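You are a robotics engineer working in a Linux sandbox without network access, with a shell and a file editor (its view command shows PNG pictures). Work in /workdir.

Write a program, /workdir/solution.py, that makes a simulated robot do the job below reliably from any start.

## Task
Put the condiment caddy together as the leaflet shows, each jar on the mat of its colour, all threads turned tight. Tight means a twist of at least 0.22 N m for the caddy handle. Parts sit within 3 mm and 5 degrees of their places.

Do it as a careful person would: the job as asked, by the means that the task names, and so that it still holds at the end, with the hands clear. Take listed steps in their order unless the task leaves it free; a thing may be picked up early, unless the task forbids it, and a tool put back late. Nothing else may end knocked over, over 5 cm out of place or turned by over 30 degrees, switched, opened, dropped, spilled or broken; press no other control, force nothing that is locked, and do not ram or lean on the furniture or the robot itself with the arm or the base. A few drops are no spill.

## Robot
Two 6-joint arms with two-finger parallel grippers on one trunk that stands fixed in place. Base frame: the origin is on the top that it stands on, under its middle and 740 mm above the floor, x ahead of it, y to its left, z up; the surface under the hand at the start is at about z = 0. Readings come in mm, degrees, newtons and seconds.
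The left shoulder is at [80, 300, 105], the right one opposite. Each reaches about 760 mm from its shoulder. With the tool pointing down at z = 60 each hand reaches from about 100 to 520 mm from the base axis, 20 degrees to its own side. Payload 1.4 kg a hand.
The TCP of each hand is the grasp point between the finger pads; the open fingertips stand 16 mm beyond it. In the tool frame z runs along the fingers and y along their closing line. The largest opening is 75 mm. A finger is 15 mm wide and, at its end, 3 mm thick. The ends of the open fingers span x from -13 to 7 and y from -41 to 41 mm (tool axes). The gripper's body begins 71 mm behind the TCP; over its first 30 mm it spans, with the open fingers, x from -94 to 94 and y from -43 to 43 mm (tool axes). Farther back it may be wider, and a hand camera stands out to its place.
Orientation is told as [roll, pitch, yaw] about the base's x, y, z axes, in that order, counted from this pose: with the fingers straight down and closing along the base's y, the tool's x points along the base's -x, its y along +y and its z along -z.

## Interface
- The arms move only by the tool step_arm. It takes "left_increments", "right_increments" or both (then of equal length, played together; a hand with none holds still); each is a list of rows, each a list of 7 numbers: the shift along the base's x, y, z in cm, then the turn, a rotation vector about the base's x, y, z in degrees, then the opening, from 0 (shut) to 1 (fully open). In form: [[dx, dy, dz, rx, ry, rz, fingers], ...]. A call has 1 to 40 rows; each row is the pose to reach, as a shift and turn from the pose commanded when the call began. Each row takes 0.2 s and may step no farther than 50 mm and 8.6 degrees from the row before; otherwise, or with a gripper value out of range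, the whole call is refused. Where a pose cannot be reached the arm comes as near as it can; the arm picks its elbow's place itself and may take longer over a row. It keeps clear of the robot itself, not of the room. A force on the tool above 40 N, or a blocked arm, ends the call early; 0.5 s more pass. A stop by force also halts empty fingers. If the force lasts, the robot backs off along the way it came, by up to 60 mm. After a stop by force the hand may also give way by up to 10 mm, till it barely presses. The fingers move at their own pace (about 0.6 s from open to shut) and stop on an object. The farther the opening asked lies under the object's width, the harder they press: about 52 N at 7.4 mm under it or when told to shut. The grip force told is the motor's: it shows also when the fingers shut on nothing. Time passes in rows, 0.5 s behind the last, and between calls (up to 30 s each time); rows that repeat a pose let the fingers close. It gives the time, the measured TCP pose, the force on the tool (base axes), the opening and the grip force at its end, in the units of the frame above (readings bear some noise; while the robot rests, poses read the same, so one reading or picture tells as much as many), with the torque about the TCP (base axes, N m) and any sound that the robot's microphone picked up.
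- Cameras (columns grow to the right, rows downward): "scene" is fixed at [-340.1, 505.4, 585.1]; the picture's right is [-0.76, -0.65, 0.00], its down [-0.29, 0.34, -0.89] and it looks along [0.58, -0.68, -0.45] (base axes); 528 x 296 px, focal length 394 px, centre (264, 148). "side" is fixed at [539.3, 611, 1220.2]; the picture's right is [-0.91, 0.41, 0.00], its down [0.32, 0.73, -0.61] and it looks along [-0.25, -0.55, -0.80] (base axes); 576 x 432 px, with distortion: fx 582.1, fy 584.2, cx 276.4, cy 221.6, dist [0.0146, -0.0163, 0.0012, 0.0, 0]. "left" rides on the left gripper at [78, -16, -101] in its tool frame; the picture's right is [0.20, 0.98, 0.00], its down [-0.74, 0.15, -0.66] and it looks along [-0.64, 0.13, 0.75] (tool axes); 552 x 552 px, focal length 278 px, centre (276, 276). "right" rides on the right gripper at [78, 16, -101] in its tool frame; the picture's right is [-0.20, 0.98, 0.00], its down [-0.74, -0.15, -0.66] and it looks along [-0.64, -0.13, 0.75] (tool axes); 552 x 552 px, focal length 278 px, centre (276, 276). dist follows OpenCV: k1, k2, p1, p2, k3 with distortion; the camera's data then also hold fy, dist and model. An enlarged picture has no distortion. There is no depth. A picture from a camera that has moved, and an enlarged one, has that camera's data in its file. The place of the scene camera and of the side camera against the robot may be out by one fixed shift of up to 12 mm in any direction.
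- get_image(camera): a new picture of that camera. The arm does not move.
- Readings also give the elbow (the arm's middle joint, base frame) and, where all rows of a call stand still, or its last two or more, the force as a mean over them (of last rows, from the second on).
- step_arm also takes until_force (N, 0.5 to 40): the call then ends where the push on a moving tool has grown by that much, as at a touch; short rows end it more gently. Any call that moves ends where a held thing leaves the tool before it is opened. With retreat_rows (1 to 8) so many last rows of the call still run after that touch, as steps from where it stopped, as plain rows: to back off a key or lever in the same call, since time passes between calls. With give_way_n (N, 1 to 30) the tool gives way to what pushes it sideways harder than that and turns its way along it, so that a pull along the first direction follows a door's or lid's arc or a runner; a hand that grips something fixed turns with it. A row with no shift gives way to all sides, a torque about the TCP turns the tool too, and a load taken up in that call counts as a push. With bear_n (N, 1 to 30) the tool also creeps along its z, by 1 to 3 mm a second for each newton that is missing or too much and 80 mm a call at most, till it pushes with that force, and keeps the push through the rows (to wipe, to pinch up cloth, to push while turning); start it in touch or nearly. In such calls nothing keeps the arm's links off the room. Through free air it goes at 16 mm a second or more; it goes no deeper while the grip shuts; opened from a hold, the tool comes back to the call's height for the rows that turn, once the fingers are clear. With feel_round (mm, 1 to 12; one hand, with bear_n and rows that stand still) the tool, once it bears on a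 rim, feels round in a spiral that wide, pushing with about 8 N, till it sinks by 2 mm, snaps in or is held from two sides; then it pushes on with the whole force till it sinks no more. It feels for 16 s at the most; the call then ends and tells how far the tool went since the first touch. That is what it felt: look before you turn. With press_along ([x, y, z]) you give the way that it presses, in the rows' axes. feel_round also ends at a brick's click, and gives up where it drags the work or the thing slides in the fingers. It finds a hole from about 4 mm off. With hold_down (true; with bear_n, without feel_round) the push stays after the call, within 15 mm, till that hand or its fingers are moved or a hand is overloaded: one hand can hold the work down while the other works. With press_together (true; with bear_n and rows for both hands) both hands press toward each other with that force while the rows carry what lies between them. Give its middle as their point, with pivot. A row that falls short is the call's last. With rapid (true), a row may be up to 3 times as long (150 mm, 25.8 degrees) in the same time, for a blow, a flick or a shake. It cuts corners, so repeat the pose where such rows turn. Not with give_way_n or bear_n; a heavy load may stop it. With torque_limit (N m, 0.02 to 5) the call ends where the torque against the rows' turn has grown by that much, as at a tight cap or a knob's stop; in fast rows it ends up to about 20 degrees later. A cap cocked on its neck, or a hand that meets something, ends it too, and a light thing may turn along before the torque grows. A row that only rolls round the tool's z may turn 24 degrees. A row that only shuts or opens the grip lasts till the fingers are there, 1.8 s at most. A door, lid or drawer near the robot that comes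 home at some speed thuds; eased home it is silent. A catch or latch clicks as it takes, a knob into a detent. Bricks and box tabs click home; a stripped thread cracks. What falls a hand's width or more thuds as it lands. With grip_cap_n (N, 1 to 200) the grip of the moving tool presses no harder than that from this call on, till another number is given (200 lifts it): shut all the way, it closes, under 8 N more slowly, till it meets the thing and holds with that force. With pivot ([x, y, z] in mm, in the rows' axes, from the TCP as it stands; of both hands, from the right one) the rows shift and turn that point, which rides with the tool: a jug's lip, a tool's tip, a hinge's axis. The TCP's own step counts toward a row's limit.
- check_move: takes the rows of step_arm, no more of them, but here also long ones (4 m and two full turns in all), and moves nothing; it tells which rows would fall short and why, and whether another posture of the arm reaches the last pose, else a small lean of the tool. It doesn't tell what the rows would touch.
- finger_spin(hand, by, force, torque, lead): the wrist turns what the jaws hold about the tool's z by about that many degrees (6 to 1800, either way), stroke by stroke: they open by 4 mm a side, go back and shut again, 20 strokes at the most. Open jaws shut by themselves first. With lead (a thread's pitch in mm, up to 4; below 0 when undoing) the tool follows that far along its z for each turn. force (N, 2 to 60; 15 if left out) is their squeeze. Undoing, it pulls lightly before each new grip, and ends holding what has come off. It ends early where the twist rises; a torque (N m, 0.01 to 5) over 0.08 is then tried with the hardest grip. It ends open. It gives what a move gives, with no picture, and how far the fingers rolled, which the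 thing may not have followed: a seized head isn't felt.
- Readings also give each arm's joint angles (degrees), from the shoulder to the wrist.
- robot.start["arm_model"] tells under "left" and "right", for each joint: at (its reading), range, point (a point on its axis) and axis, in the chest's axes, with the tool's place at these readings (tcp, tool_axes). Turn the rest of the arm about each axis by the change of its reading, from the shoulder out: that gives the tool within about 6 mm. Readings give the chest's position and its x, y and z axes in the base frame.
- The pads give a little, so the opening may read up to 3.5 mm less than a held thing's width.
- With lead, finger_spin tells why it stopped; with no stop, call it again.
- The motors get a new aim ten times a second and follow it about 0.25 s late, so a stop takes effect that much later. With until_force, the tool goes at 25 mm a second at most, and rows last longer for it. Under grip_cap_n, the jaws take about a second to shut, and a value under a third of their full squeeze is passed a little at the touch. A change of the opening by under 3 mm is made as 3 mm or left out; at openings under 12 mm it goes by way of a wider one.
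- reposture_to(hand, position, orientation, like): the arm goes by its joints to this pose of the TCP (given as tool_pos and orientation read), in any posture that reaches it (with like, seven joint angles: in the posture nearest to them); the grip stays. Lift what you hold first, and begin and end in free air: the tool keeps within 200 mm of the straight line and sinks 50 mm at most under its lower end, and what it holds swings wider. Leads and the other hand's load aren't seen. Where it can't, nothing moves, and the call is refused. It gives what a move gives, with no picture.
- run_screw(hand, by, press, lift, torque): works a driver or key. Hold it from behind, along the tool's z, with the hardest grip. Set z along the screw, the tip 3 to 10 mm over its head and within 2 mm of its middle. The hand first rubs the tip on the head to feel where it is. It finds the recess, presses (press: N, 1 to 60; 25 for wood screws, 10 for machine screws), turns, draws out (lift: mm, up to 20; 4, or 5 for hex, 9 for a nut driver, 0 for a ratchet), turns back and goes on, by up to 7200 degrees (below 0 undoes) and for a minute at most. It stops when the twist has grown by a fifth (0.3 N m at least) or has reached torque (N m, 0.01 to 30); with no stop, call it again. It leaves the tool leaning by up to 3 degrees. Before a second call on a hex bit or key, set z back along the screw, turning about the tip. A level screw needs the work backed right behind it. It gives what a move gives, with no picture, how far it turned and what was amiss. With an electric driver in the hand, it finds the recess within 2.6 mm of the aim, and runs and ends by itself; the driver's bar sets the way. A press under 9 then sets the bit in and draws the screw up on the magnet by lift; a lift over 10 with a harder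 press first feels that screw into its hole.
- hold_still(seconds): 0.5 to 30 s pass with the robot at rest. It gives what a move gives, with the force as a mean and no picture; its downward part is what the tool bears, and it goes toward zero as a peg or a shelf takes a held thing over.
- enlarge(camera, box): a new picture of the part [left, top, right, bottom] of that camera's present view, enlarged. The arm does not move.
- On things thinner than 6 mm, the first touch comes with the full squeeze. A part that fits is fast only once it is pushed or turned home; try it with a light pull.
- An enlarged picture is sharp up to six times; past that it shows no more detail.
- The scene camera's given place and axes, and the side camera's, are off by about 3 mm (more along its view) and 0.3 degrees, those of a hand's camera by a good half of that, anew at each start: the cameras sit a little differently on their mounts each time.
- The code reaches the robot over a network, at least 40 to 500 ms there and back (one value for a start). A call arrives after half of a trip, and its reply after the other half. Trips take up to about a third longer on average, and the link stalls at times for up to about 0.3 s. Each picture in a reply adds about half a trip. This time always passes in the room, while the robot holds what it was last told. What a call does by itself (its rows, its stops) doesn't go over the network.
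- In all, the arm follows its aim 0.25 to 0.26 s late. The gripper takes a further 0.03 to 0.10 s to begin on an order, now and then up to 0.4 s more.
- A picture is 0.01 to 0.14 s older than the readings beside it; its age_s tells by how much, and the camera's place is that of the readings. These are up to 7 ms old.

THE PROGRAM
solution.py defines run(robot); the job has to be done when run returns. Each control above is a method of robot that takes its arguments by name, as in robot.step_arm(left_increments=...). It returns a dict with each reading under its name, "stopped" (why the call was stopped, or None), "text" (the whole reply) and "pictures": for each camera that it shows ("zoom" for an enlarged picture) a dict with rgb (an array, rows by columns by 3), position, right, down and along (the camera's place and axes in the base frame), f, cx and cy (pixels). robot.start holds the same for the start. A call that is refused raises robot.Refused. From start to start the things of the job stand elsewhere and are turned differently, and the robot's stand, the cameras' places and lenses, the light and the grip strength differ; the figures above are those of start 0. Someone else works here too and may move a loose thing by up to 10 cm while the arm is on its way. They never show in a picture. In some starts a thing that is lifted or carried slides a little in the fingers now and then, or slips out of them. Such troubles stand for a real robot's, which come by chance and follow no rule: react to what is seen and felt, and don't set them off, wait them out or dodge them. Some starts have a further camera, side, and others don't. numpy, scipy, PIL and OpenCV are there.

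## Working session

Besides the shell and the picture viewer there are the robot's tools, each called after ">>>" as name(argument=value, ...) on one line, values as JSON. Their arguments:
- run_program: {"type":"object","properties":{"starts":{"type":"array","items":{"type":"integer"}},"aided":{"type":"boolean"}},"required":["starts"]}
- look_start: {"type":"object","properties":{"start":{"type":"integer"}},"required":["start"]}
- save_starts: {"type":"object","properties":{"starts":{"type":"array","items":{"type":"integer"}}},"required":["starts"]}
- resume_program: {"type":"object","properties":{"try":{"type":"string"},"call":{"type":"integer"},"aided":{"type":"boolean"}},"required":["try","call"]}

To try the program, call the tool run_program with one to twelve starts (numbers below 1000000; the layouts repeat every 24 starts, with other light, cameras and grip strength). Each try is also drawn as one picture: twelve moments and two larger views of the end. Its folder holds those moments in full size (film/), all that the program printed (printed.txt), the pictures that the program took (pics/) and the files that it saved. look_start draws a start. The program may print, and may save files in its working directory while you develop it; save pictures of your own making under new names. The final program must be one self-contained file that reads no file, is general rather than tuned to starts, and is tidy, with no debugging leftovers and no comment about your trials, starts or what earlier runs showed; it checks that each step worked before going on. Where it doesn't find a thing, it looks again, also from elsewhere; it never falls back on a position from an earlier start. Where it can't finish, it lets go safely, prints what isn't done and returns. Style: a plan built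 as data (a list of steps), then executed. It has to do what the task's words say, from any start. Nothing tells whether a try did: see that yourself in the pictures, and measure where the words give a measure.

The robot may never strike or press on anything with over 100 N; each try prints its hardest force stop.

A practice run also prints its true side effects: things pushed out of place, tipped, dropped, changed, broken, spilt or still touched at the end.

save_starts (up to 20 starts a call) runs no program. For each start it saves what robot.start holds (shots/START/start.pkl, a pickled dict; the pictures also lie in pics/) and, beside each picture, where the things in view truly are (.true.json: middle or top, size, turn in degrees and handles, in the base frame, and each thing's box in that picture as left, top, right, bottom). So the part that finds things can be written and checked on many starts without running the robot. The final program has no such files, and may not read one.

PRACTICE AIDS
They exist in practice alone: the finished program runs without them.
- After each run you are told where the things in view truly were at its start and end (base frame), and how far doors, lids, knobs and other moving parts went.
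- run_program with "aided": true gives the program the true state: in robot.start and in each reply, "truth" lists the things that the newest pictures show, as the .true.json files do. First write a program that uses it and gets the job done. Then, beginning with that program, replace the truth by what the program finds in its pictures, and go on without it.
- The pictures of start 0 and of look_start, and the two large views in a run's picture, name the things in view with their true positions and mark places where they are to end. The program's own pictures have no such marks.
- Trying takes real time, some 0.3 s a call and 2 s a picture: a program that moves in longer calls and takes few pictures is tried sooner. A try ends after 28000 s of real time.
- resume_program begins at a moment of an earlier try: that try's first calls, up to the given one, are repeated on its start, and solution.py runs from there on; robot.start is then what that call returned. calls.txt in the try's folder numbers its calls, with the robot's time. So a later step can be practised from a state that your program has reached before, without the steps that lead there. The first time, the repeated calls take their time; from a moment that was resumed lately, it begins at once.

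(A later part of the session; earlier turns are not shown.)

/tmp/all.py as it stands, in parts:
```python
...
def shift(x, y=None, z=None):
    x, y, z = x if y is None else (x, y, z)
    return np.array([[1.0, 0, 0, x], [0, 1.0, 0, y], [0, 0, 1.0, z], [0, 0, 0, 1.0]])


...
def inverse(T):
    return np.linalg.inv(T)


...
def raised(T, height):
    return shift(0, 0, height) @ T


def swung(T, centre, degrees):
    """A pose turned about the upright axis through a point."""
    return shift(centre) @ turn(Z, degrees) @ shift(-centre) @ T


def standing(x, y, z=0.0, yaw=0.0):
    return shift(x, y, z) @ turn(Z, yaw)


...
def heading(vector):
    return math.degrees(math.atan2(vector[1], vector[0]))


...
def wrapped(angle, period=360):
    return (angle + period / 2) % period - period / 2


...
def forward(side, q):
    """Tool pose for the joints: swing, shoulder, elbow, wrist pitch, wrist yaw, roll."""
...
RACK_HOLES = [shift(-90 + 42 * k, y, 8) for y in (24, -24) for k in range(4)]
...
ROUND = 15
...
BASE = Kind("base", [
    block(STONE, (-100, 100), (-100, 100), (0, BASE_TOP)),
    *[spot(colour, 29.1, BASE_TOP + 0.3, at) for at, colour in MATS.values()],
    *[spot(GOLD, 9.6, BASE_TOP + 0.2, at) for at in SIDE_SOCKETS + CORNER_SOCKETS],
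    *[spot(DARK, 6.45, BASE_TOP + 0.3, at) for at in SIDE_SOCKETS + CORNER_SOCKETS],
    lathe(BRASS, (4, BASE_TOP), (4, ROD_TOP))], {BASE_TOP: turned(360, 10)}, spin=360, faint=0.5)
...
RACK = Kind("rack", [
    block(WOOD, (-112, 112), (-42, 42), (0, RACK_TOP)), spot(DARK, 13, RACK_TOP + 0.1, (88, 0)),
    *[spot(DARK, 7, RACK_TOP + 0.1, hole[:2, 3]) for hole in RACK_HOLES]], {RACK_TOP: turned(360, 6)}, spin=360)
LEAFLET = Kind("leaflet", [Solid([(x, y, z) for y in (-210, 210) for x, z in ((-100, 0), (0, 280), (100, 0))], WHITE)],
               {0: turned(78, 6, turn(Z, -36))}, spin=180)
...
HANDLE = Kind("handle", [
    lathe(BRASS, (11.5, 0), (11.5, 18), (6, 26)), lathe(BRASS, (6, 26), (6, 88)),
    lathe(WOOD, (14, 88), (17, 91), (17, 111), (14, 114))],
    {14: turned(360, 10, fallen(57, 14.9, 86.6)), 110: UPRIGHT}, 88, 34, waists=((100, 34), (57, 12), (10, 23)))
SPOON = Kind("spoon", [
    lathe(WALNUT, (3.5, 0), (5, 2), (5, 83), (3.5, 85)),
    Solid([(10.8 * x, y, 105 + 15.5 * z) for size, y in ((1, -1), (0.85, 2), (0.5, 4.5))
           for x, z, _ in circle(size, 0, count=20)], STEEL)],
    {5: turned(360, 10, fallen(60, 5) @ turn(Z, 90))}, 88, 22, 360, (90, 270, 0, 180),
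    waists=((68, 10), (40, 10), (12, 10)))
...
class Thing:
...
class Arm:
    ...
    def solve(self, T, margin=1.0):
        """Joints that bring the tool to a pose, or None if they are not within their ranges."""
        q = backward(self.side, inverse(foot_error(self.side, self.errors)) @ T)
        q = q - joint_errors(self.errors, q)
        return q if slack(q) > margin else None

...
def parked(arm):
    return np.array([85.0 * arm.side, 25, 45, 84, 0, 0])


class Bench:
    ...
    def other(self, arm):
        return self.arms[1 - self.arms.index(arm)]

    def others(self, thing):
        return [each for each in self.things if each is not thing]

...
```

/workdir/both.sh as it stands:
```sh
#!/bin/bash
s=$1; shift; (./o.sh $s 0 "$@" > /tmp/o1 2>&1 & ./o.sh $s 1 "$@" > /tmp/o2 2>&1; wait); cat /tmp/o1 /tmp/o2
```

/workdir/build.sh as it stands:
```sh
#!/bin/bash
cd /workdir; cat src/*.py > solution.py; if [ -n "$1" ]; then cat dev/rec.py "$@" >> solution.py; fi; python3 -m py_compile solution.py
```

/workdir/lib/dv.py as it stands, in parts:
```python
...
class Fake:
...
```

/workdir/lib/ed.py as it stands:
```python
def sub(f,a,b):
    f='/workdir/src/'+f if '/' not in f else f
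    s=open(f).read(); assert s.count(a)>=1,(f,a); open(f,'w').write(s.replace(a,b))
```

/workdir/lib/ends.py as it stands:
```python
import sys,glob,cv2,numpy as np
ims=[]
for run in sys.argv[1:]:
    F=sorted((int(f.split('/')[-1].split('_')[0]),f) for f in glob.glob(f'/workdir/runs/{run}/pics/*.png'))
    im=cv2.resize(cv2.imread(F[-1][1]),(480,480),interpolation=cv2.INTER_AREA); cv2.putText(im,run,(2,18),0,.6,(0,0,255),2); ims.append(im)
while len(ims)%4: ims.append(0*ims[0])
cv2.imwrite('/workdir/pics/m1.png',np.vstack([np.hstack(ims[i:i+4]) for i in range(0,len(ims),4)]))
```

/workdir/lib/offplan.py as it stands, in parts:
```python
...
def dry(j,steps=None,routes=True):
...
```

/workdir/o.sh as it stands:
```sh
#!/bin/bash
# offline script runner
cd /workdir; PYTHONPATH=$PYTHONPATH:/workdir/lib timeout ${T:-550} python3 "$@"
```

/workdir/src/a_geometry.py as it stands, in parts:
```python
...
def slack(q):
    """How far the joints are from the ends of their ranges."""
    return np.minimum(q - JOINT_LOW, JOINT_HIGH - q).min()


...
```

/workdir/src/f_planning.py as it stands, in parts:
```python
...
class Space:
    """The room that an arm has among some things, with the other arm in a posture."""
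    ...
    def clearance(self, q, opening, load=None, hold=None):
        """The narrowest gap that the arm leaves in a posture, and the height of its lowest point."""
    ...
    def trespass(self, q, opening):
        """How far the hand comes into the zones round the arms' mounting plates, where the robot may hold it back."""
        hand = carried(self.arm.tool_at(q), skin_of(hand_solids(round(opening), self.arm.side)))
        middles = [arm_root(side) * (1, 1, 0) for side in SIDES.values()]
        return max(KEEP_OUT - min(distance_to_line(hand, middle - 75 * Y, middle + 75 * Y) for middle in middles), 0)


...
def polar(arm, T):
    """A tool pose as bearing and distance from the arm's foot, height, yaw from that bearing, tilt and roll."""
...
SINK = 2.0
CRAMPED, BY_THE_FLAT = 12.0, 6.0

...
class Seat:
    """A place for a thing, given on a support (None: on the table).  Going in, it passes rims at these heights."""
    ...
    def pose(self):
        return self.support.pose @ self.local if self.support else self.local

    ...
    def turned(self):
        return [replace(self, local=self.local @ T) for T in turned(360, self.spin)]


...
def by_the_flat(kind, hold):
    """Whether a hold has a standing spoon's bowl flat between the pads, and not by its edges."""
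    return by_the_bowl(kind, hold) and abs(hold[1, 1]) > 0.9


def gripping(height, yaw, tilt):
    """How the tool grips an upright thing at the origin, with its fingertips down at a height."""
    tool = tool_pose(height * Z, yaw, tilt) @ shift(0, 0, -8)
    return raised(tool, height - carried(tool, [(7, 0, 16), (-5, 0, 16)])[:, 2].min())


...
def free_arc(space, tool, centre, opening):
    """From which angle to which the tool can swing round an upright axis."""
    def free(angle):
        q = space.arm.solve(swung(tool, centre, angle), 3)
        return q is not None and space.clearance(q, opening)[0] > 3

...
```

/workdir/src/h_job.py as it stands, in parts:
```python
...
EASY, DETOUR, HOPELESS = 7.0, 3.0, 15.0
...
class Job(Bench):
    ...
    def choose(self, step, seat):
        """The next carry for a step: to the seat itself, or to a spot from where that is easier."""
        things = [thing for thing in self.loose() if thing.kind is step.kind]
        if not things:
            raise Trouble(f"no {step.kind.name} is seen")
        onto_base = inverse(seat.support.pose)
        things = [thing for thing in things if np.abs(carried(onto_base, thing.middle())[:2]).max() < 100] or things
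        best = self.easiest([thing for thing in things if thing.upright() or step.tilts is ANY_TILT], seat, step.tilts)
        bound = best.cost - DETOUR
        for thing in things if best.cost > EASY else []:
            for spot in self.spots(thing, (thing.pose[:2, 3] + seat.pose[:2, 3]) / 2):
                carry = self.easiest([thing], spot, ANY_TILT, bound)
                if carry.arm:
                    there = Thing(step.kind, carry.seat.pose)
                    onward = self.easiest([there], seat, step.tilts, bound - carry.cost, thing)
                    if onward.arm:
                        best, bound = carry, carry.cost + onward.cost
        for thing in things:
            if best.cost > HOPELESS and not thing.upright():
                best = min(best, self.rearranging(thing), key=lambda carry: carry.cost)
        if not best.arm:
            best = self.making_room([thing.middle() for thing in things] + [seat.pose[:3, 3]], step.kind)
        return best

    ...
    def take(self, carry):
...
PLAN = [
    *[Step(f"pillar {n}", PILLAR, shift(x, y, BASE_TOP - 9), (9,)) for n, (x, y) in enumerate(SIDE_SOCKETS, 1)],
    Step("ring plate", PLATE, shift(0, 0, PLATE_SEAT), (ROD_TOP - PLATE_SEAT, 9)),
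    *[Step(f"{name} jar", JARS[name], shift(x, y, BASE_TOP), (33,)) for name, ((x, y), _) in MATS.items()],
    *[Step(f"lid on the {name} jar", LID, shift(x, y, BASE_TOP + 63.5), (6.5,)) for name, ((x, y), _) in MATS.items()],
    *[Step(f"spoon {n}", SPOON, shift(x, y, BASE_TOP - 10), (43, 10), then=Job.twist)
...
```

```bash
cd /workdir; python3 lib/ends.py 041_start{506,513,515,518,519,520,523,524}; cat > lib/tsq.py <<'E'
from frompics import *
(bx,by),yaw,(rx,ry),ryaw=(249,-273),84,(362,-541),-84
j=Job(Fake(st0)); base=Thing(BASE,standing(bx,by,0,yaw)); rack=Thing(RACK,standing(rx,ry,0,ryaw))
for a in j.arms: a.q=parked(a); a.reading=forward(a.side,a.q)
parts=[Thing(s.kind,base.pose@s.seat) for s in PLAN[:13]]
sp=[Thing(SPOON,rack.pose@h) for h in RACK_HOLES[:4]]
j.things=[base,rack,Thing(LEAFLET,standing(614,-250,0,0))]+parts+sp; j.caddy=[base]+parts
for step in PLAN[13:17]:
    seat=Seat(base,step.seat,step.rims,ROUND,True)
    if step is PLAN[15]:
      print(seat.pose[:3,3])
      for arm in j.arms:
        space=Space(arm,j.things[:3]+j.caddy[1:],j.other(arm),parked(j.other(arm)))
        for tilt in (-40,-30,-20,-10,0,10,20,30,40,50,60):
            row=''
            for a in range(-180,180,5):
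                tool=shift(seat.pose[:3,3])@gripping(SPOON.grip,yaw+a,tilt)
                q=arm.solve(tool,3); q2=arm.solve(raised(tool,51))
                row+=('.' if q is None else 'x' if space.clearance(q,39)[0]<=3 else 'T' if space.trespass(q,39)>0 else 'O' if q2 is not None else 'o')+('|' if (a+5)%90==0 else '')
            print(arm.name[0],'%3d'%tilt,row)
    for n in range(3):
        c=j.choose(step,seat); a=c.arm
        tool=c.seat.pose@inverse(c.hold); space=Space(a,j.others(c.thing),j.other(a),parked(j.other(a)))
        print(step.text,a.name,round(c.cost,1),'take',polar(a,c.take@inverse(c.hold)),'put',polar(a,tool),'flat',by_the_flat(SPOON,c.hold),'yaw',round(wrapped(heading(c.seat.pose[:3,0])-yaw)),c.seat.support.kind.name,'arc',free_arc(space,tool,c.seat.pose[:3,3],40),flush=True)
        c.thing.pose=c.seat.pose
        if c.seat.support is base: j.caddy.append(c.thing); break
E
./o.sh lib/tsq.py; grep -n "^ROUND\|^def turned" -A3 src/*.py
```

```text
spoon 1 right 8.4 take [-25.3 348.6 113.   31.3  10.    0. ] put [ 45.3 163.5 117.   -6.3  10.    0. ] flat False yaw -135 base arc [-110, 120]
spoon 2 right 7.9 take [-30.9 372.2 113.   36.9  10.    0. ] put [ 19.7 295.1 117.    4.3  10.    0. ] flat False yaw -150 base arc [-120, 110]
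[ 158.9 -346.    12. ]
l -40 ..................|..................|..................|..................|
l -30 ..................|..................|..................|..................|
l -20 ..................|..................|..................|..................|
l -10 ..................|..................|..................|..................|
l   0 ..................|..................|..................|..................|
l  10 ..................|..................|..................|..................|
l  20 ..................|..................|..................|..................|
l  30 ..................|..................|..................|..................|
l  40 ..................|..................|..................|..................|
l  50 ..................|..................|..................|..................|
l  60 xOxxxxxxxxx.......|..................|..................|..............xxxx|
r -40 ..................|..................|..................|..................|
r -30 ..................|..................|..................|..................|
r -20 ..................|..................|..................|..................|
r -10 ooooooooooooooooox|xxxoooooooo.......|..................|..................|
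r   0 oooooooooooooxxxxx|xxxoooooooooooo...|..................|...............ooo|
r  10 ooooooooooooxxxxxx|xxxoooooooooo.....|..................|.................o|
r  20 .ooooooOOOOOxxxxxx|xxOOooooooo.......|..................|..................|
r  30 ....ooooOOOOxxxxxx|xxOOoooo..........|..................|..................|
r  40 ........ooxxx....x|xxx...............|..................|..................|
r  50 ..................|..................|..................|..................|
r  60 ..................|..................|..................|..................|
spoon 3 right 23.4 take [-35.8 397.8 113.4  41.8  20.    0. ] put [-24.3 106.6 117.4 -26.7  20.    0. ] flat False yaw 135 base arc [-40, 10]
spoon 4 right 5.5 take [-40.2 426.  113.4  46.2  30.    0. ] put [-13.2 265.8 117.4 -22.8  30.    0. ] flat False yaw 150 base arc [-75, 120]
src/b_things.py:78:ROUND = 15
src/b_things.py-79-
src/b_things.py-80-
src/b_things.py:81:def turned(span, step, rest=np.eye(4)):
src/b_things.py-82-    return [turn(Z, yaw) @ rest for yaw in range(0, span, step)]
src/b_things.py-83-
src/b_things.py-84-
```

View /workdir/pics/m1.png

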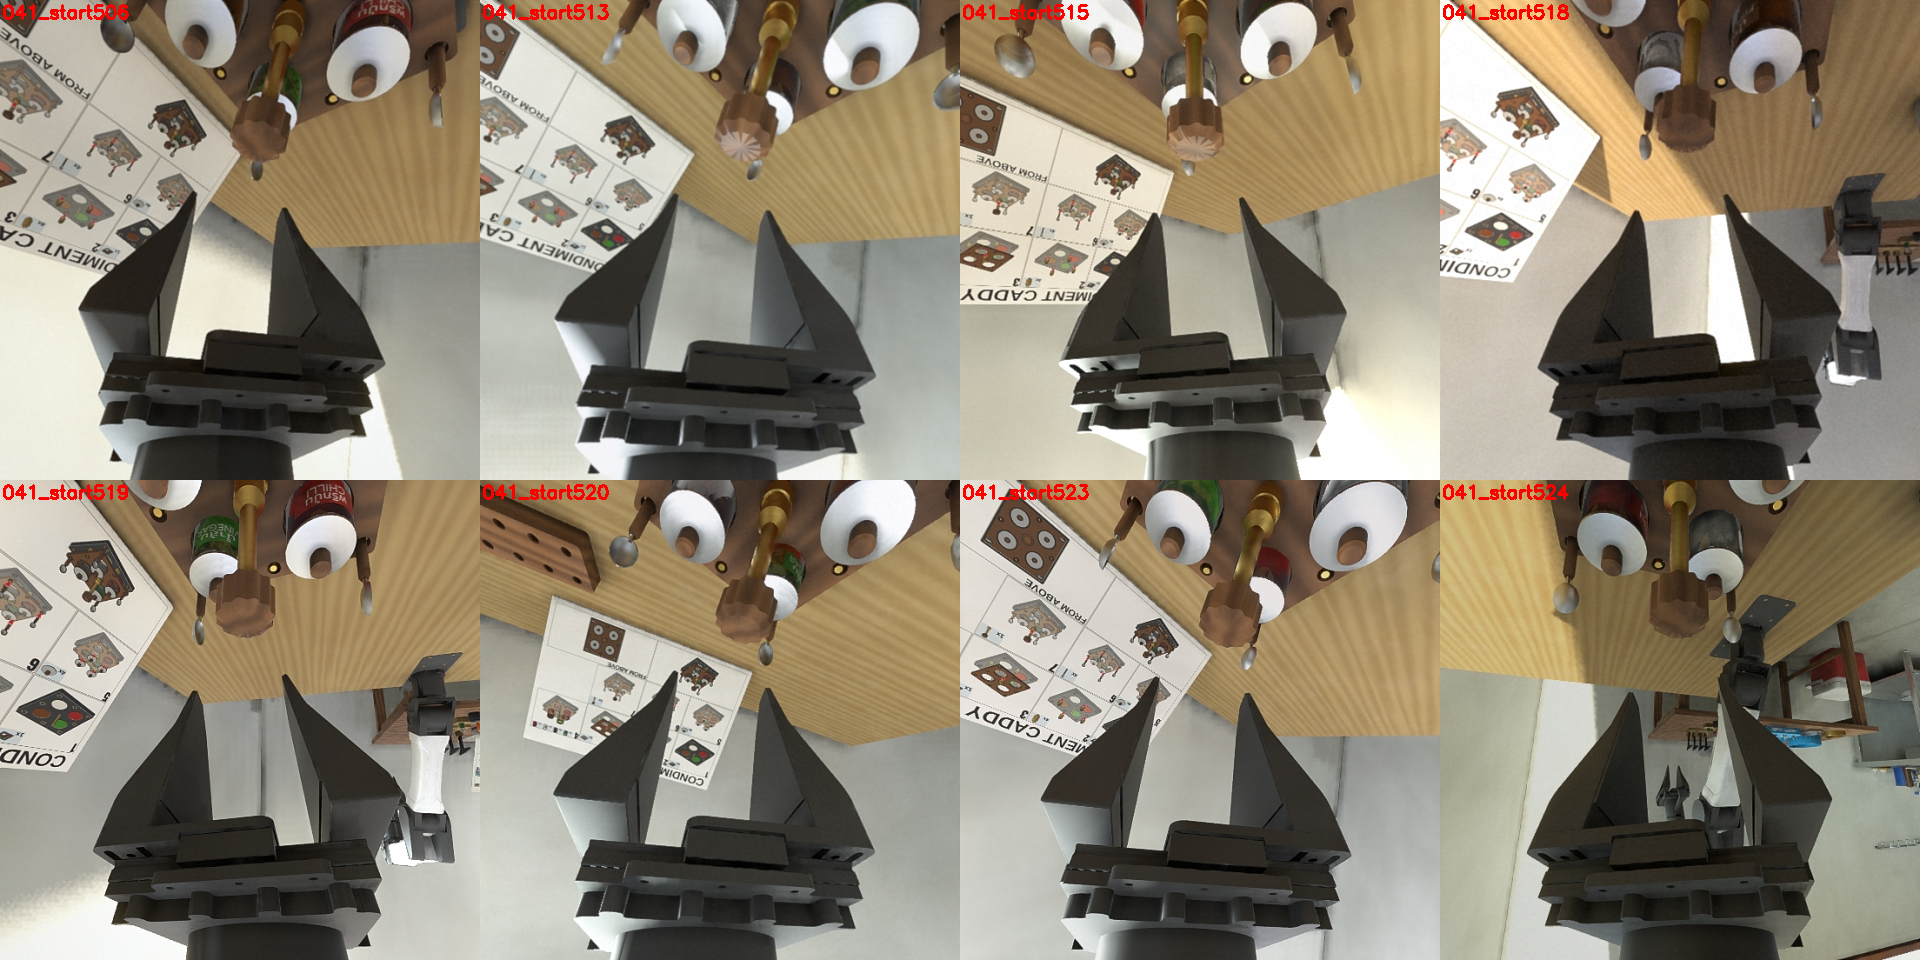

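```bash
cd /workdir && python3 - <<'E'
import sys; sys.path.insert(0,'lib')
from ed import sub
sub('src/h_job.py','''        for thing in things if best.cost > EASY else []:
            for spot in self.spots(thing, (thing.pose[:2, 3] + seat.pose[:2, 3]) / 2):
''','''        for thing in things if best.cost > EASY else []:
            spots = self.spots(thing, (thing.pose[:2, 3] + seat.pose[:2, 3]) / 2)
            if step.kind is SPOON and best.cost > HOPELESS:
                spots += [replace(spot, local=spot.local @ T, spin=360) for spot in spots for T in turned(360, 90)]
            for spot in spots:
''')
E
cat > lib/tsr.py <<'E'
from frompics import *
(bx,by),yaw,(rx,ry),ryaw=(249,-273),84,(362,-541),-84
j=Job(Fake(st0)); base=Thing(BASE,standing(bx,by,0,yaw)); rack=Thing(RACK,standing(rx,ry,0,ryaw))
for a in j.arms: a.q=parked(a); a.reading=forward(a.side,a.q)
parts=[Thing(s.kind,base.pose@s.seat) for s in PLAN[:15]]
sp=[Thing(SPOON,rack.pose@h) for h in RACK_HOLES[2:4]]
j.things=[base,rack,Thing(LEAFLET,standing(614,-250,0,0))]+parts+sp; j.caddy=[base]+parts
step=PLAN[15]; seat=Seat(base,step.seat,step.rims,ROUND,True); arm=j.arms[1]
space=Space(arm,j.things[:3]+j.caddy[1:],j.other(arm),parked(j.other(arm)))
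for tilt in (10,15,20,30):
  for a in (-185,-180,-175,-135,-120,-90,-85):
    tool=shift(seat.pose[:3,3])@gripping(SPOON.grip,yaw+a,tilt); q=arm.solve(tool,-99); q2=arm.solve(raised(tool,51),-99)
    print(tilt,a,q,'slack %.1f up %.1f gap %.1f %.1f'%(slack(q),slack(q2),space.clearance(q,39)[0],space.clearance(q,20)[0]))
for n in range(3):
    t=time.time(); c=j.choose(step,seat); a=c.arm
    tool=c.seat.pose@inverse(c.hold); space=Space(a,j.others(c.thing),j.other(a),parked(j.other(a)))
    print(step.text,a.name,round(c.cost,1),'take',polar(a,c.take@inverse(c.hold)),'put',polar(a,tool),'flat',by_the_flat(SPOON,c.hold),'yaw',round(wrapped(heading(c.seat.pose[:3,0])-yaw)),c.seat.support.kind.name,'arc',free_arc(space,tool,c.seat.pose[:3,3],40),round(time.time()-t),flush=True)
    c.thing.pose=c.seat.pose
    if c.seat.support is base: break
E
T=100 ./o.sh lib/tsr.py; grep -n "RANGE\|LIMIT" src/a_geometry.py | head
```

```text
10 -185 [-30.9 -36.6 129.3  84.2   9.7  69.8] slack 3.8 up -6.2 gap 9.0 9.8
10 -180 [-30.7 -36.6 129.3  83.4   9.4  65. ] slack 4.6 up -5.4 gap 8.6 9.6
10 -175 [-30.4 -36.6 129.3  82.7   9.   60.2] slack 5.3 up -4.7 gap 8.3 9.5
10 -135 [-27.2 -36.5 129.4  78.2   4.3  23.4] slack 9.8 up -0.2 gap 7.9 9.6
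10 -120 [-25.7 -36.5 129.4  77.5   2.   10.1] slack 10.5 up 0.5 gap 0.0 0.0
10 -90 [-22.6 -36.5 129.4  77.7  -2.6 -16.4] slack 10.3 up 0.2 gap -10.9 -10.9
10 -85 [-22.1 -36.5 129.4  78.   -3.4 -20.8] slack 10.0 up -0.0 gap -6.4 -6.4
15 -185 [-23.2 -37.5 129.4  85.2  14.9  77.4] slack 2.8 up -7.2 gap 9.2 10.0
15 -180 [-23.2 -38.  129.6  84.2  14.5  72.2] slack 3.8 up -6.1 gap 8.8 9.8
15 -175 [-23.2 -38.4 129.7  83.2  14.1  67. ] slack 4.8 up -5.0 gap 8.5 9.6
15 -135 [-23.9 -41.1 130.9  77.    7.   26.3] slack 11.0 up 1.4 gap 7.8 9.6
15 -120 [-24.2 -41.6 131.2  76.    3.3  11.3] slack 12.0 up 2.5 gap -2.1 -2.1
15 -90 [-25.  -41.4 131.1  76.4  -4.6 -18.4] slack 11.6 up 2.1 gap -13.6 -13.6
15 -85 [-25.1 -41.2 131.   76.8  -5.8 -23.4] slack 11.2 up 1.7 gap -7.1 -7.1
20 -185 [-15.  -37.5 129.5  86.9  20.1  85.7] slack 1.1 up -8.9 gap 9.4 10.2
20 -180 [-15.1 -38.5 129.8  85.7  19.9  80.3] slack 2.3 up -7.5 gap 9.0 10.0
20 -175 [-15.3 -39.4 130.2  84.4  19.5  74.8] slack 3.6 up -6.2 gap 8.7 9.8
20 -135 [-19.6 -45.6 132.5  76.1  10.5  29.8] slack 11.9 up 2.8 gap 7.8 9.6
20 -120 [-22.3 -46.7 132.9  74.6   4.9  12.9] slack 13.4 up 4.5 gap -3.8 -3.8
20 -90 [-28.1 -46.3 132.8  75.2  -7.1 -20.9] slack 12.8 up 3.9 gap -15.6 -15.6
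20 -85 [-29.  -45.9 132.6  75.7  -8.9 -26.6] slack 12.3 up 3.3 gap -6.8 -6.8
30 -185 [  1.2 -34.7 129.8  92.2  29.2 104. ] slack -4.2 up -14.5 gap 9.9 10.6
30 -180 [  1.5 -36.5 130.4  90.8  29.7  98.7] slack -2.8 up -12.9 gap 9.5 10.4
30 -175 [  1.8 -38.4 131.   89.3  29.9  93.2] slack -1.3 up -11.2 gap 9.1 10.2
30 -135 [ -6.4 -53.5 135.5  75.9  20.6  40.5] slack 12.1 up 4.1 gap 7.8 9.6
30 -120 [-15.7 -57.1 136.6  72.4  10.1  17.7] slack 12.9 up 8.1 gap -5.2 -5.2
30 -90 [-38.2 -55.7 136.1  73.7 -15.1 -28.7] slack 14.3 up 6.6 gap -15.1 -15.1
30 -85 [-41.1 -54.4 135.7  75.  -18.4 -36.3] slack 13.0 up 5.2 gap -3.5 -3.5
spoon 3 right 23.4 take [-35.8 397.8 113.4  41.8  20.    0. ] put [-24.3 106.6 117.4 -26.7  20.    0. ] flat False yaw 135 base arc [-40, 10] 8
```

```bash
cd /workdir && python3 - <<'E'
import sys; sys.path.insert(0,'lib')
from ed import sub
sub('src/f_planning.py','q = space.arm.solve(swung(tool, centre, angle), 3)','q = space.arm.solve(swung(tool, centre, angle), 1.5)')
sub('src/f_planning.py','CRAMPED, BY_THE_FLAT = 12.0, 6.0','CRAMPED, BY_THE_FLAT = 20.0, 6.0')
E
sed -i 's/^for tilt in (10,15,20,30):/for tilt in ():/' lib/tsr.py; T=100 ./o.sh lib/tsr.py
cat > lib/tss.py <<'E'
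from frompics import *
for (bx,by),yaw,(rx,ry),ryaw in [((180,114),-110,(384,-205),-90),((234,221),1,(380,-107),-90),((270,-249),89,(366,-520),-90),((221,4),79,(380,-307),-90)][int(sys.argv[1])::2]:
    j=Job(Fake(st0)); base=Thing(BASE,standing(bx,by,0,yaw)); rack=Thing(RACK,standing(rx,ry,0,ryaw))
    for a in j.arms: a.q=parked(a); a.reading=forward(a.side,a.q)
    parts=[Thing(s.kind,base.pose@s.seat) for s in PLAN[:13]]
    sp=[Thing(SPOON,rack.pose@h) for h in RACK_HOLES[:4]]
    j.things=[base,rack,Thing(LEAFLET,standing(614,by,0,0)),Thing(HANDLE,standing(330,by/2+230*(1 if by<0 else -1)+150*(by==4 or by==114)*3,0,0))]+parts+sp; j.caddy=[base]+parts
    print(bx,by); dry(j,PLAN[13:],False)
E
T=120 ./both.sh lib/tss.py
```

```text
spoon 3 right 7.6 take [-35.7 398.8 113.   41.7  10.    0. ] put [-30.6 372.4 113.  -53.4  10.    0. ] flat False yaw 102 rack arc [-60, 120] 5
spoon 3 right 12.2 take [-31.  371.1 113.4  37.   20.    0. ] put [-24.3 106.6 117.4 -26.7  20.    0. ] flat True yaw 45 base arc [-45, 10] 1
180 114
   spoon 1          r 7.6 [352. -10.  10.] [351.   9.  10.]  0.9s 0.0s 
   spoon 2          r 7.9 [361. -16.  10.] [364.  -3.  10.]  0.7s 0.0s 
   spoon 3          r 9.5 [373. -23.  30.] [511.  -9.  30.]  0.7s 0.0s 
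   spoon 4          r 6.5 [390. -28.  40.] [520.  33.  40.]  0.1s 0.0s 
   handle           l 3.1 [267.   5.  30.] [217.   7.  30.]  0.1s 0.0s 
  total 3s
270 -249
   spoon 1          r 8.2 [353.  22.  10.] [185.  -2.  10.]  0.9s 0.0s 
   spoon 2          r 7.7 [371.  28.  10.] [320.   5.  10.]  0.6s 0.0s 
   spoon 3          r 10.7 [392.  33.  10.] [129. -18.  10.]  1.0s 0.0s 
   spoon 4          r 3.3 [415.  38.  20.] [290. -10.  20.]  0.2s 0.0s 
   handle           r 2.9 [483.   4.  30.] [212.   0.  30.]  0.1s 0.0s 
  total 3s
234 221
   spoon 1          l 9.5 [466.  43.  20.] [252.   0.  20.]  1.0s 0.0s 
   spoon 2          r 10.0 [374. -25.  30.] [506.   1.  30.]  1.0s 0.0s 
   spoon 3          r 14.3 [392. -30.  50.] [602.  10.  50.]  1.7s 0.0s 
   spoon 4          r 2.7 [418. -35.  20.] [445.  -2.  20.]  0.1s 0.0s 
   handle           l 3.7 [495.  -3.  30.] [187.  -5.  30.]  0.1s 0.0s 
  total 4s
221 4
   spoon 1          r 7.9 [341.   0.  20.] [409.   3.  20.]  0.8s 0.0s 
   spoon 2          r 2.6 [344.   7.  20.] [447.  -6.  20.]  0.2s 0.0s 
   spoon 3          r 7.4 [345.  -7.  10.] [246. -11.  10.]  0.5s 0.0s 
   spoon 4          r 2.3 [353. -14.  10.] [306.   6.  10.]  0.2s 0.0s 
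   handle           l 3.0 [277.   1.  30.] [333.   6.  30.]  0.0s 0.0s 
  total 2s
```

```bash
cd /workdir && ./build.sh && diff bak/solution16.py solution.py; awk 'length>120' solution.py | wc -l; cp -r src bak/src17; cp solution.py bak/solution17.py
```

```text
1208c1208
< CRAMPED, BY_THE_FLAT = 12.0, 6.0
---
> CRAMPED, BY_THE_FLAT = 20.0, 6.0
1320c1320
<         q = space.arm.solve(swung(tool, centre, angle), 3)
---
>         q = space.arm.solve(swung(tool, centre, angle), 1.5)
1825c1825,1828
<             for spot in self.spots(thing, (thing.pose[:2, 3] + seat.pose[:2, 3]) / 2):
---
>             spots = self.spots(thing, (thing.pose[:2, 3] + seat.pose[:2, 3]) / 2)
>             if step.kind is SPOON and best.cost > HOPELESS:
>                 spots += [replace(spot, local=spot.local @ T, spin=360) for spot in spots for T in turned(360, 90)]
>             for spot in spots:
0
```

>>> run_program(starts=[611,600,603,607,622])

```text
start 611: the program ran to its end; ended at 898 s after 530 calls; force stops 0; side effects: none; picture: runs/042_start611/film.png
truly, at the start (base frame, mm): caddy base middle [249.0, -273.0, 42.0], turned 84.0 degrees; ring plate middle [414.0, 120.0, 12.0], turned -92.0 degrees; brass pillar middle [164.0, -414.0, 22.0], turned 76.0 degrees; condiment spoon middle [379.0, -453.0, 69.0], turned -84.0 degrees; chilli flake jar middle [467.0, -508.0, 35.0], turned -94.0 degrees; jar lid middle [460.0, -414.0, 15.0], turned -90.0 degrees; brass pillar middle [407.0, -353.0, 22.0], turned 134.0 degrees; condiment spoon middle [384.0, -494.0, 69.0], turned -84.0 degrees; sugar jar middle [436.0, -143.0, 35.0], turned -128.0 degrees; jar lid middle [146.0, 84.0, 15.0], turned 47.0 degrees; brass pillar middle [285.0,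 -644.0, 22.0], turned -159.0 degrees; condiment spoon middle [388.0, -536.0, 69.0], turned -84.0 degrees; fish sauce jar middle [177.0, 194.0, 35.0], turned -12.0 degrees; jar lid middle [236.0, -60.0, 15.0], turned 150.0 degrees; brass pillar middle [449.0, -644.0, 22.0], turned 5.0 degrees; condiment spoon middle [392.0, -578.0, 69.0], turned -84.0 degrees
truly, at the end (base frame, mm): caddy base middle [249.0, -273.0, 42.0], turned 84.0 degrees; ring plate middle [249.0, -272.0, 59.0], turned -96.0 degrees; brass pillar middle [258.0, -191.0, 35.0], turned 174.0 degrees; condiment spoon middle [339.0, -200.0, 72.0], turned 84.0 degrees; chilli flake jar middle [287.0, -320.0, 57.0], turned -39.0 degrees; jar lid middle [296.0, -233.0, 100.0], turned 9.0 degrees; brass pillar middle [167.0, -264.0, 35.0], turned 129.0 degrees; condiment spoon middle [175.0, -183.0, 72.0], turned 84.0 degrees; sugar jar middle [296.0, -233.0, 57.0], turned -134.0 degrees; jar lid middle [201.0, -311.0, 100.0], turned -34.0 degrees; brass pillar middle [330.0, -281.0, 35.0], turned -90.0 degrees; condiment spoon middle [322.0, -362.0, 72.0], turned 84.0 degrees; fish sauce jar middle [209.0, -224.0, 57.0], turned -93.0 degrees; jar lid middle [209.0, -224.0, 100.0], turned 115.0 degrees; brass pillar middle [241.0, -354.0, 35.0], turned -16.0 degrees; condiment spoon middle [158.0, -346.0, 72.0], turned 84.0 degrees
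The caddy is put together.

start 600: the program ran to its end; ended at 814 s after 468 calls; force stops 0; side effects: none; picture: runs/042_start600/film.png
truly, at the start (base frame, mm): caddy base middle [318.0, -266.0, 42.0], turned 1.0 degrees; ring plate middle [491.0, 63.0, 12.0], turned -71.0 degrees; brass pillar middle [187.0, -257.0, 22.0], turned -134.0 degrees; condiment spoon middle [404.0, -420.0, 69.0], turned -90.0 degrees; chilli flake jar middle [110.0, -533.0, 35.0], turned 102.0 degrees; jar lid middle [369.0, -741.0, 15.0], turned 48.0 degrees; brass pillar middle [241.0, -418.0, 22.0], turned 95.0 degrees; condiment spoon middle [404.0, -462.0, 69.0], turned -90.0 degrees; sugar jar middle [168.0, 82.0, 35.0], turned -160.0 degrees; jar lid middle [207.0, 249.0, 15.0], turned 147.0 degrees; brass pillar middle [313.0, -404.0, 22.0], turned -60.0 degrees; condiment spoon middle [404.0, -504.0, 69.0], turned -90.0 degrees; fish sauce jar middle [257.0, -71.0, 35.0], turned -120.0 degrees; jar lid middle [269.0, 87.0, 15.0], turned -106.0 degrees; brass pillar middle [381.0, -667.0, 22.0], turned 85.0 degrees; condiment spoon middle [404.0, -546.0, 69.0], turned -90.0 degrees
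truly, at the end (base frame, mm): caddy base middle [318.0, -266.0, 42.0], turned 1.0 degrees; ring plate middle [319.0, -266.0, 59.0], turned -89.0 degrees; brass pillar middle [319.0, -349.0, 35.0], turned -134.0 degrees; condiment spoon middle [399.0, -183.0, 72.0], turned 2.0 degrees; chilli flake jar middle [274.0, -312.0, 57.0], turned 177.0 degrees; jar lid middle [362.0, -222.0, 100.0], turned 122.0 degrees; brass pillar middle [400.0, -265.0, 35.0], turned 126.0 degrees; condiment spoon middle [402.0, -347.0, 72.0], turned 0.0 degrees; sugar jar middle [363.0, -311.0, 57.0], turned 125.0 degrees; jar lid middle [275.0, -312.0, 100.0], turned 72.0 degrees; brass pillar middle [236.0, -269.0, 35.0], turned -60.0 degrees; condiment spoon middle [235.0, -187.0, 72.0], turned 0.0 degrees; fish sauce jar middle [361.0, -222.0, 57.0], turned -149.0 degrees; jar lid middle [274.0, -224.0, 100.0], turned -150.0 degrees; brass pillar middle [316.0, -185.0, 35.0], turned 176.0 degrees; condiment spoon middle [238.0, -350.0, 72.0], turned 1.0 degrees
The caddy is put together.

start 603: the program ran to its end; ended at 1195 s after 608 calls; force stops 0; side effects: none; picture: runs/042_start603/film.png
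truly, at the start (base frame, mm): caddy base middle [221.0, 4.0, 42.0], turned 79.0 degrees; ring plate middle [483.0, 298.0, 12.0], turned -124.0 degrees; brass pillar middle [366.0, -30.0, 22.0], turned -130.0 degrees; condiment spoon middle [404.0, -220.0, 69.0], turned -90.0 degrees; chilli flake jar middle [431.0, -85.0, 35.0], turned -60.0 degrees; jar lid middle [393.0, -494.0, 15.0], turned 39.0 degrees; brass pillar middle [462.0, -11.0, 22.0], turned -177.0 degrees; condiment spoon middle [404.0, -262.0, 69.0], turned -90.0 degrees; sugar jar middle [294.0, 313.0, 35.0], turned -125.0 degrees; jar lid middle [393.0, 80.0, 15.0], turned 106.0 degrees; brass pillar middle [448.0, -398.0, 22.0], turned 173.0 degrees; condiment spoon middle [404.0, -304.0, 69.0], turned -90.0 degrees; fish sauce jar middle [179.0, 227.0, 35.0], turned -143.0 degrees; jar lid middle [235.0, 405.0, 15.0], turned -52.0 degrees; brass pillar middle [306.0, -451.0, 22.0], turned 180.0 degrees; condiment spoon middle [404.0, -346.0, 69.0], turned -90.0 degrees
truly, at the end (base frame, mm): caddy base middle [200.0, 80.0, 42.0], turned 80.0 degrees; ring plate middle [199.0, 80.0, 59.0], turned 170.0 degrees; brass pillar middle [214.0, 162.0, 35.0], turned -95.0 degrees; condiment spoon middle [265.0, -15.0, 72.0], turned 81.0 degrees; chilli flake jar middle [233.0, 28.0, 57.0], turned -29.0 degrees; jar lid middle [233.0, 28.0, 100.0], turned 134.0 degrees; brass pillar middle [185.0, -1.0, 35.0], turned 173.0 degrees; condiment spoon middle [104.0, 15.0, 72.0], turned 81.0 degrees; sugar jar middle [249.0, 116.0, 57.0], turned 123.0 degrees; jar lid middle [163.0, 131.0, 100.0], turned 80.0 degrees; brass pillar middle [280.0, 65.0, 35.0], turned -120.0 degrees; condiment spoon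 middle [133.0, 176.0, 72.0], turned 83.0 degrees; fish sauce jar middle [163.0, 132.0, 57.0], turned -108.0 degrees; jar lid middle [147.0, 44.0, 100.0], turned -153.0 degrees; brass pillar middle [119.0, 94.0, 35.0], turned -70.0 degrees; condiment spoon middle [295.0, 146.0, 72.0], turned 83.0 degrees
pillar 1: the base is not where it should be; looking again
white jar: the left arm was stopped: stopped in row 11 (left hand): the held thing left the tool; the commanded pose is now the measured one; looking again
The caddy is put together.

start 607: the program ran to its end; ended at 975 s after 555 calls; force stops 0; side effects: none; picture: runs/042_start607/film.png
truly, at the start (base frame, mm): caddy base middle [294.0, -223.0, 42.0], turned -85.0 degrees; ring plate middle [503.0, 41.0, 12.0], turned 83.0 degrees; brass pillar middle [419.0, -674.0, 22.0], turned 94.0 degrees; condiment spoon middle [404.0, -420.0, 69.0], turned -90.0 degrees; chilli flake jar middle [184.0, -624.0, 35.0], turned -105.0 degrees; jar lid middle [489.0, -594.0, 15.0], turned 62.0 degrees; brass pillar middle [193.0, -411.0, 22.0], turned 161.0 degrees; condiment spoon middle [404.0, -462.0, 69.0], turned -90.0 degrees; sugar jar middle [455.0, -199.0, 35.0], turned 58.0 degrees; jar lid middle [346.0, 178.0, 15.0], turned 170.0 degrees; brass pillar middle [451.0, -495.0, 22.0], turned 167.0 degrees; condiment spoon middle [404.0, -504.0, 69.0], turned -90.0 degrees; fish sauce jar middle [338.0, 8.0, 35.0], turned -16.0 degrees; jar lid middle [112.0, -95.0, 15.0], turned -75.0 degrees; brass pillar middle [264.0, -663.0, 22.0], turned -86.0 degrees; condiment spoon middle [404.0, -546.0, 69.0], turned -90.0 degrees
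truly, at the end (base frame, mm): caddy base middle [294.0, -223.0, 42.0], turned -85.0 degrees; ring plate middle [293.0, -222.0, 59.0], turned 96.0 degrees; brass pillar middle [285.0, -140.0, 35.0], turned 174.0 degrees; condiment spoon middle [383.0, -296.0, 72.0], turned -85.0 degrees; chilli flake jar middle [245.0, -184.0, 57.0], turned 5.0 degrees; jar lid middle [253.0, -270.0, 100.0], turned 143.0 degrees; brass pillar middle [375.0, -215.0, 35.0], turned -119.0 degrees; condiment spoon middle [219.0, -312.0, 72.0], turned -84.0 degrees; sugar jar middle [253.0, -271.0, 57.0], turned 63.0 degrees; jar lid middle [245.0, -183.0, 100.0], turned 145.0 degrees; brass pillar middle [213.0, -231.0, 35.0], turned 172.0 degrees; condiment spoon middle [367.0, -133.0, 72.0], turned -83.0 degrees; fish sauce jar middle [341.0, -263.0, 57.0], turned -55.0 degrees; jar lid middle [333.0, -175.0, 100.0], turned -130.0 degrees; brass pillar middle [301.0, -304.0, 35.0], turned -21.0 degrees; condiment spoon middle [205.0, -149.0, 72.0], turned -85.0 degrees
The caddy is put together.

start 622: the program ran to its end; ended at 1194 s after 558 calls; force stops 0; side effects: none; picture: runs/042_start622/film.png
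truly, at the start (base frame, mm): caddy base middle [335.0, 86.0, 42.0], turned 1.0 degrees; ring plate middle [479.0, 399.0, 12.0], turned -179.0 degrees; brass pillar middle [230.0, -293.0, 22.0], turned -159.0 degrees; condiment spoon middle [464.0, -70.0, 69.0], turned -88.0 degrees; chilli flake jar middle [112.0, -116.0, 35.0], turned 150.0 degrees; jar lid middle [341.0, -191.0, 15.0], turned -61.0 degrees; brass pillar middle [181.0, -303.0, 22.0], turned 108.0 degrees; condiment spoon middle [466.0, -112.0, 69.0], turned -88.0 degrees; sugar jar middle [193.0, 447.0, 35.0], turned -3.0 degrees; jar lid middle [265.0, 354.0, 15.0], turned -133.0 degrees; brass pillar middle [302.0, -293.0, 22.0], turned -124.0 degrees; condiment spoon middle [467.0, -154.0, 69.0], turned -88.0 degrees; fish sauce jar middle [404.0, 245.0, 35.0], turned -114.0 degrees; jar lid middle [244.0, 258.0, 15.0], turned 131.0 degrees; brass pillar middle [467.0, -20.0, 22.0], turned 61.0 degrees; condiment spoon middle [469.0, -196.0, 69.0], turned -88.0 degrees
truly, at the end (base frame, mm): caddy base middle [346.0, 92.0, 42.0], turned -6.0 degrees; ring plate middle [346.0, 93.0, 59.0], turned 84.0 degrees; brass pillar middle [353.0, 174.0, 35.0], turned -75.0 degrees; condiment spoon middle [435.0, 165.0, 72.0], turned -5.0 degrees; chilli flake jar middle [298.0, 53.0, 57.0], turned -171.0 degrees; jar lid middle [385.0, 45.0, 100.0], turned -37.0 degrees; brass pillar middle [339.0, 11.0, 35.0], turned -168.0 degrees; condiment spoon middle [273.0, 182.0, 72.0], turned -6.0 degrees; sugar jar middle [384.0, 45.0, 57.0], turned -100.0 degrees; jar lid middle [307.0, 141.0, 100.0], turned 176.0 degrees; brass pillar middle [428.0, 84.0, 35.0], turned -85.0 degrees; condiment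 spoon middle [257.0, 18.0, 72.0], turned -5.0 degrees; fish sauce jar middle [395.0, 133.0, 57.0], turned -149.0 degrees; jar lid middle [394.0, 133.0, 100.0], turned 95.0 degrees; brass pillar middle [264.0, 100.0, 35.0], turned 40.0 degrees; condiment spoon middle [420.0, 3.0, 72.0], turned -6.0 degrees
handle: the handle is off its seat; looking again
The caddy is put together.
```

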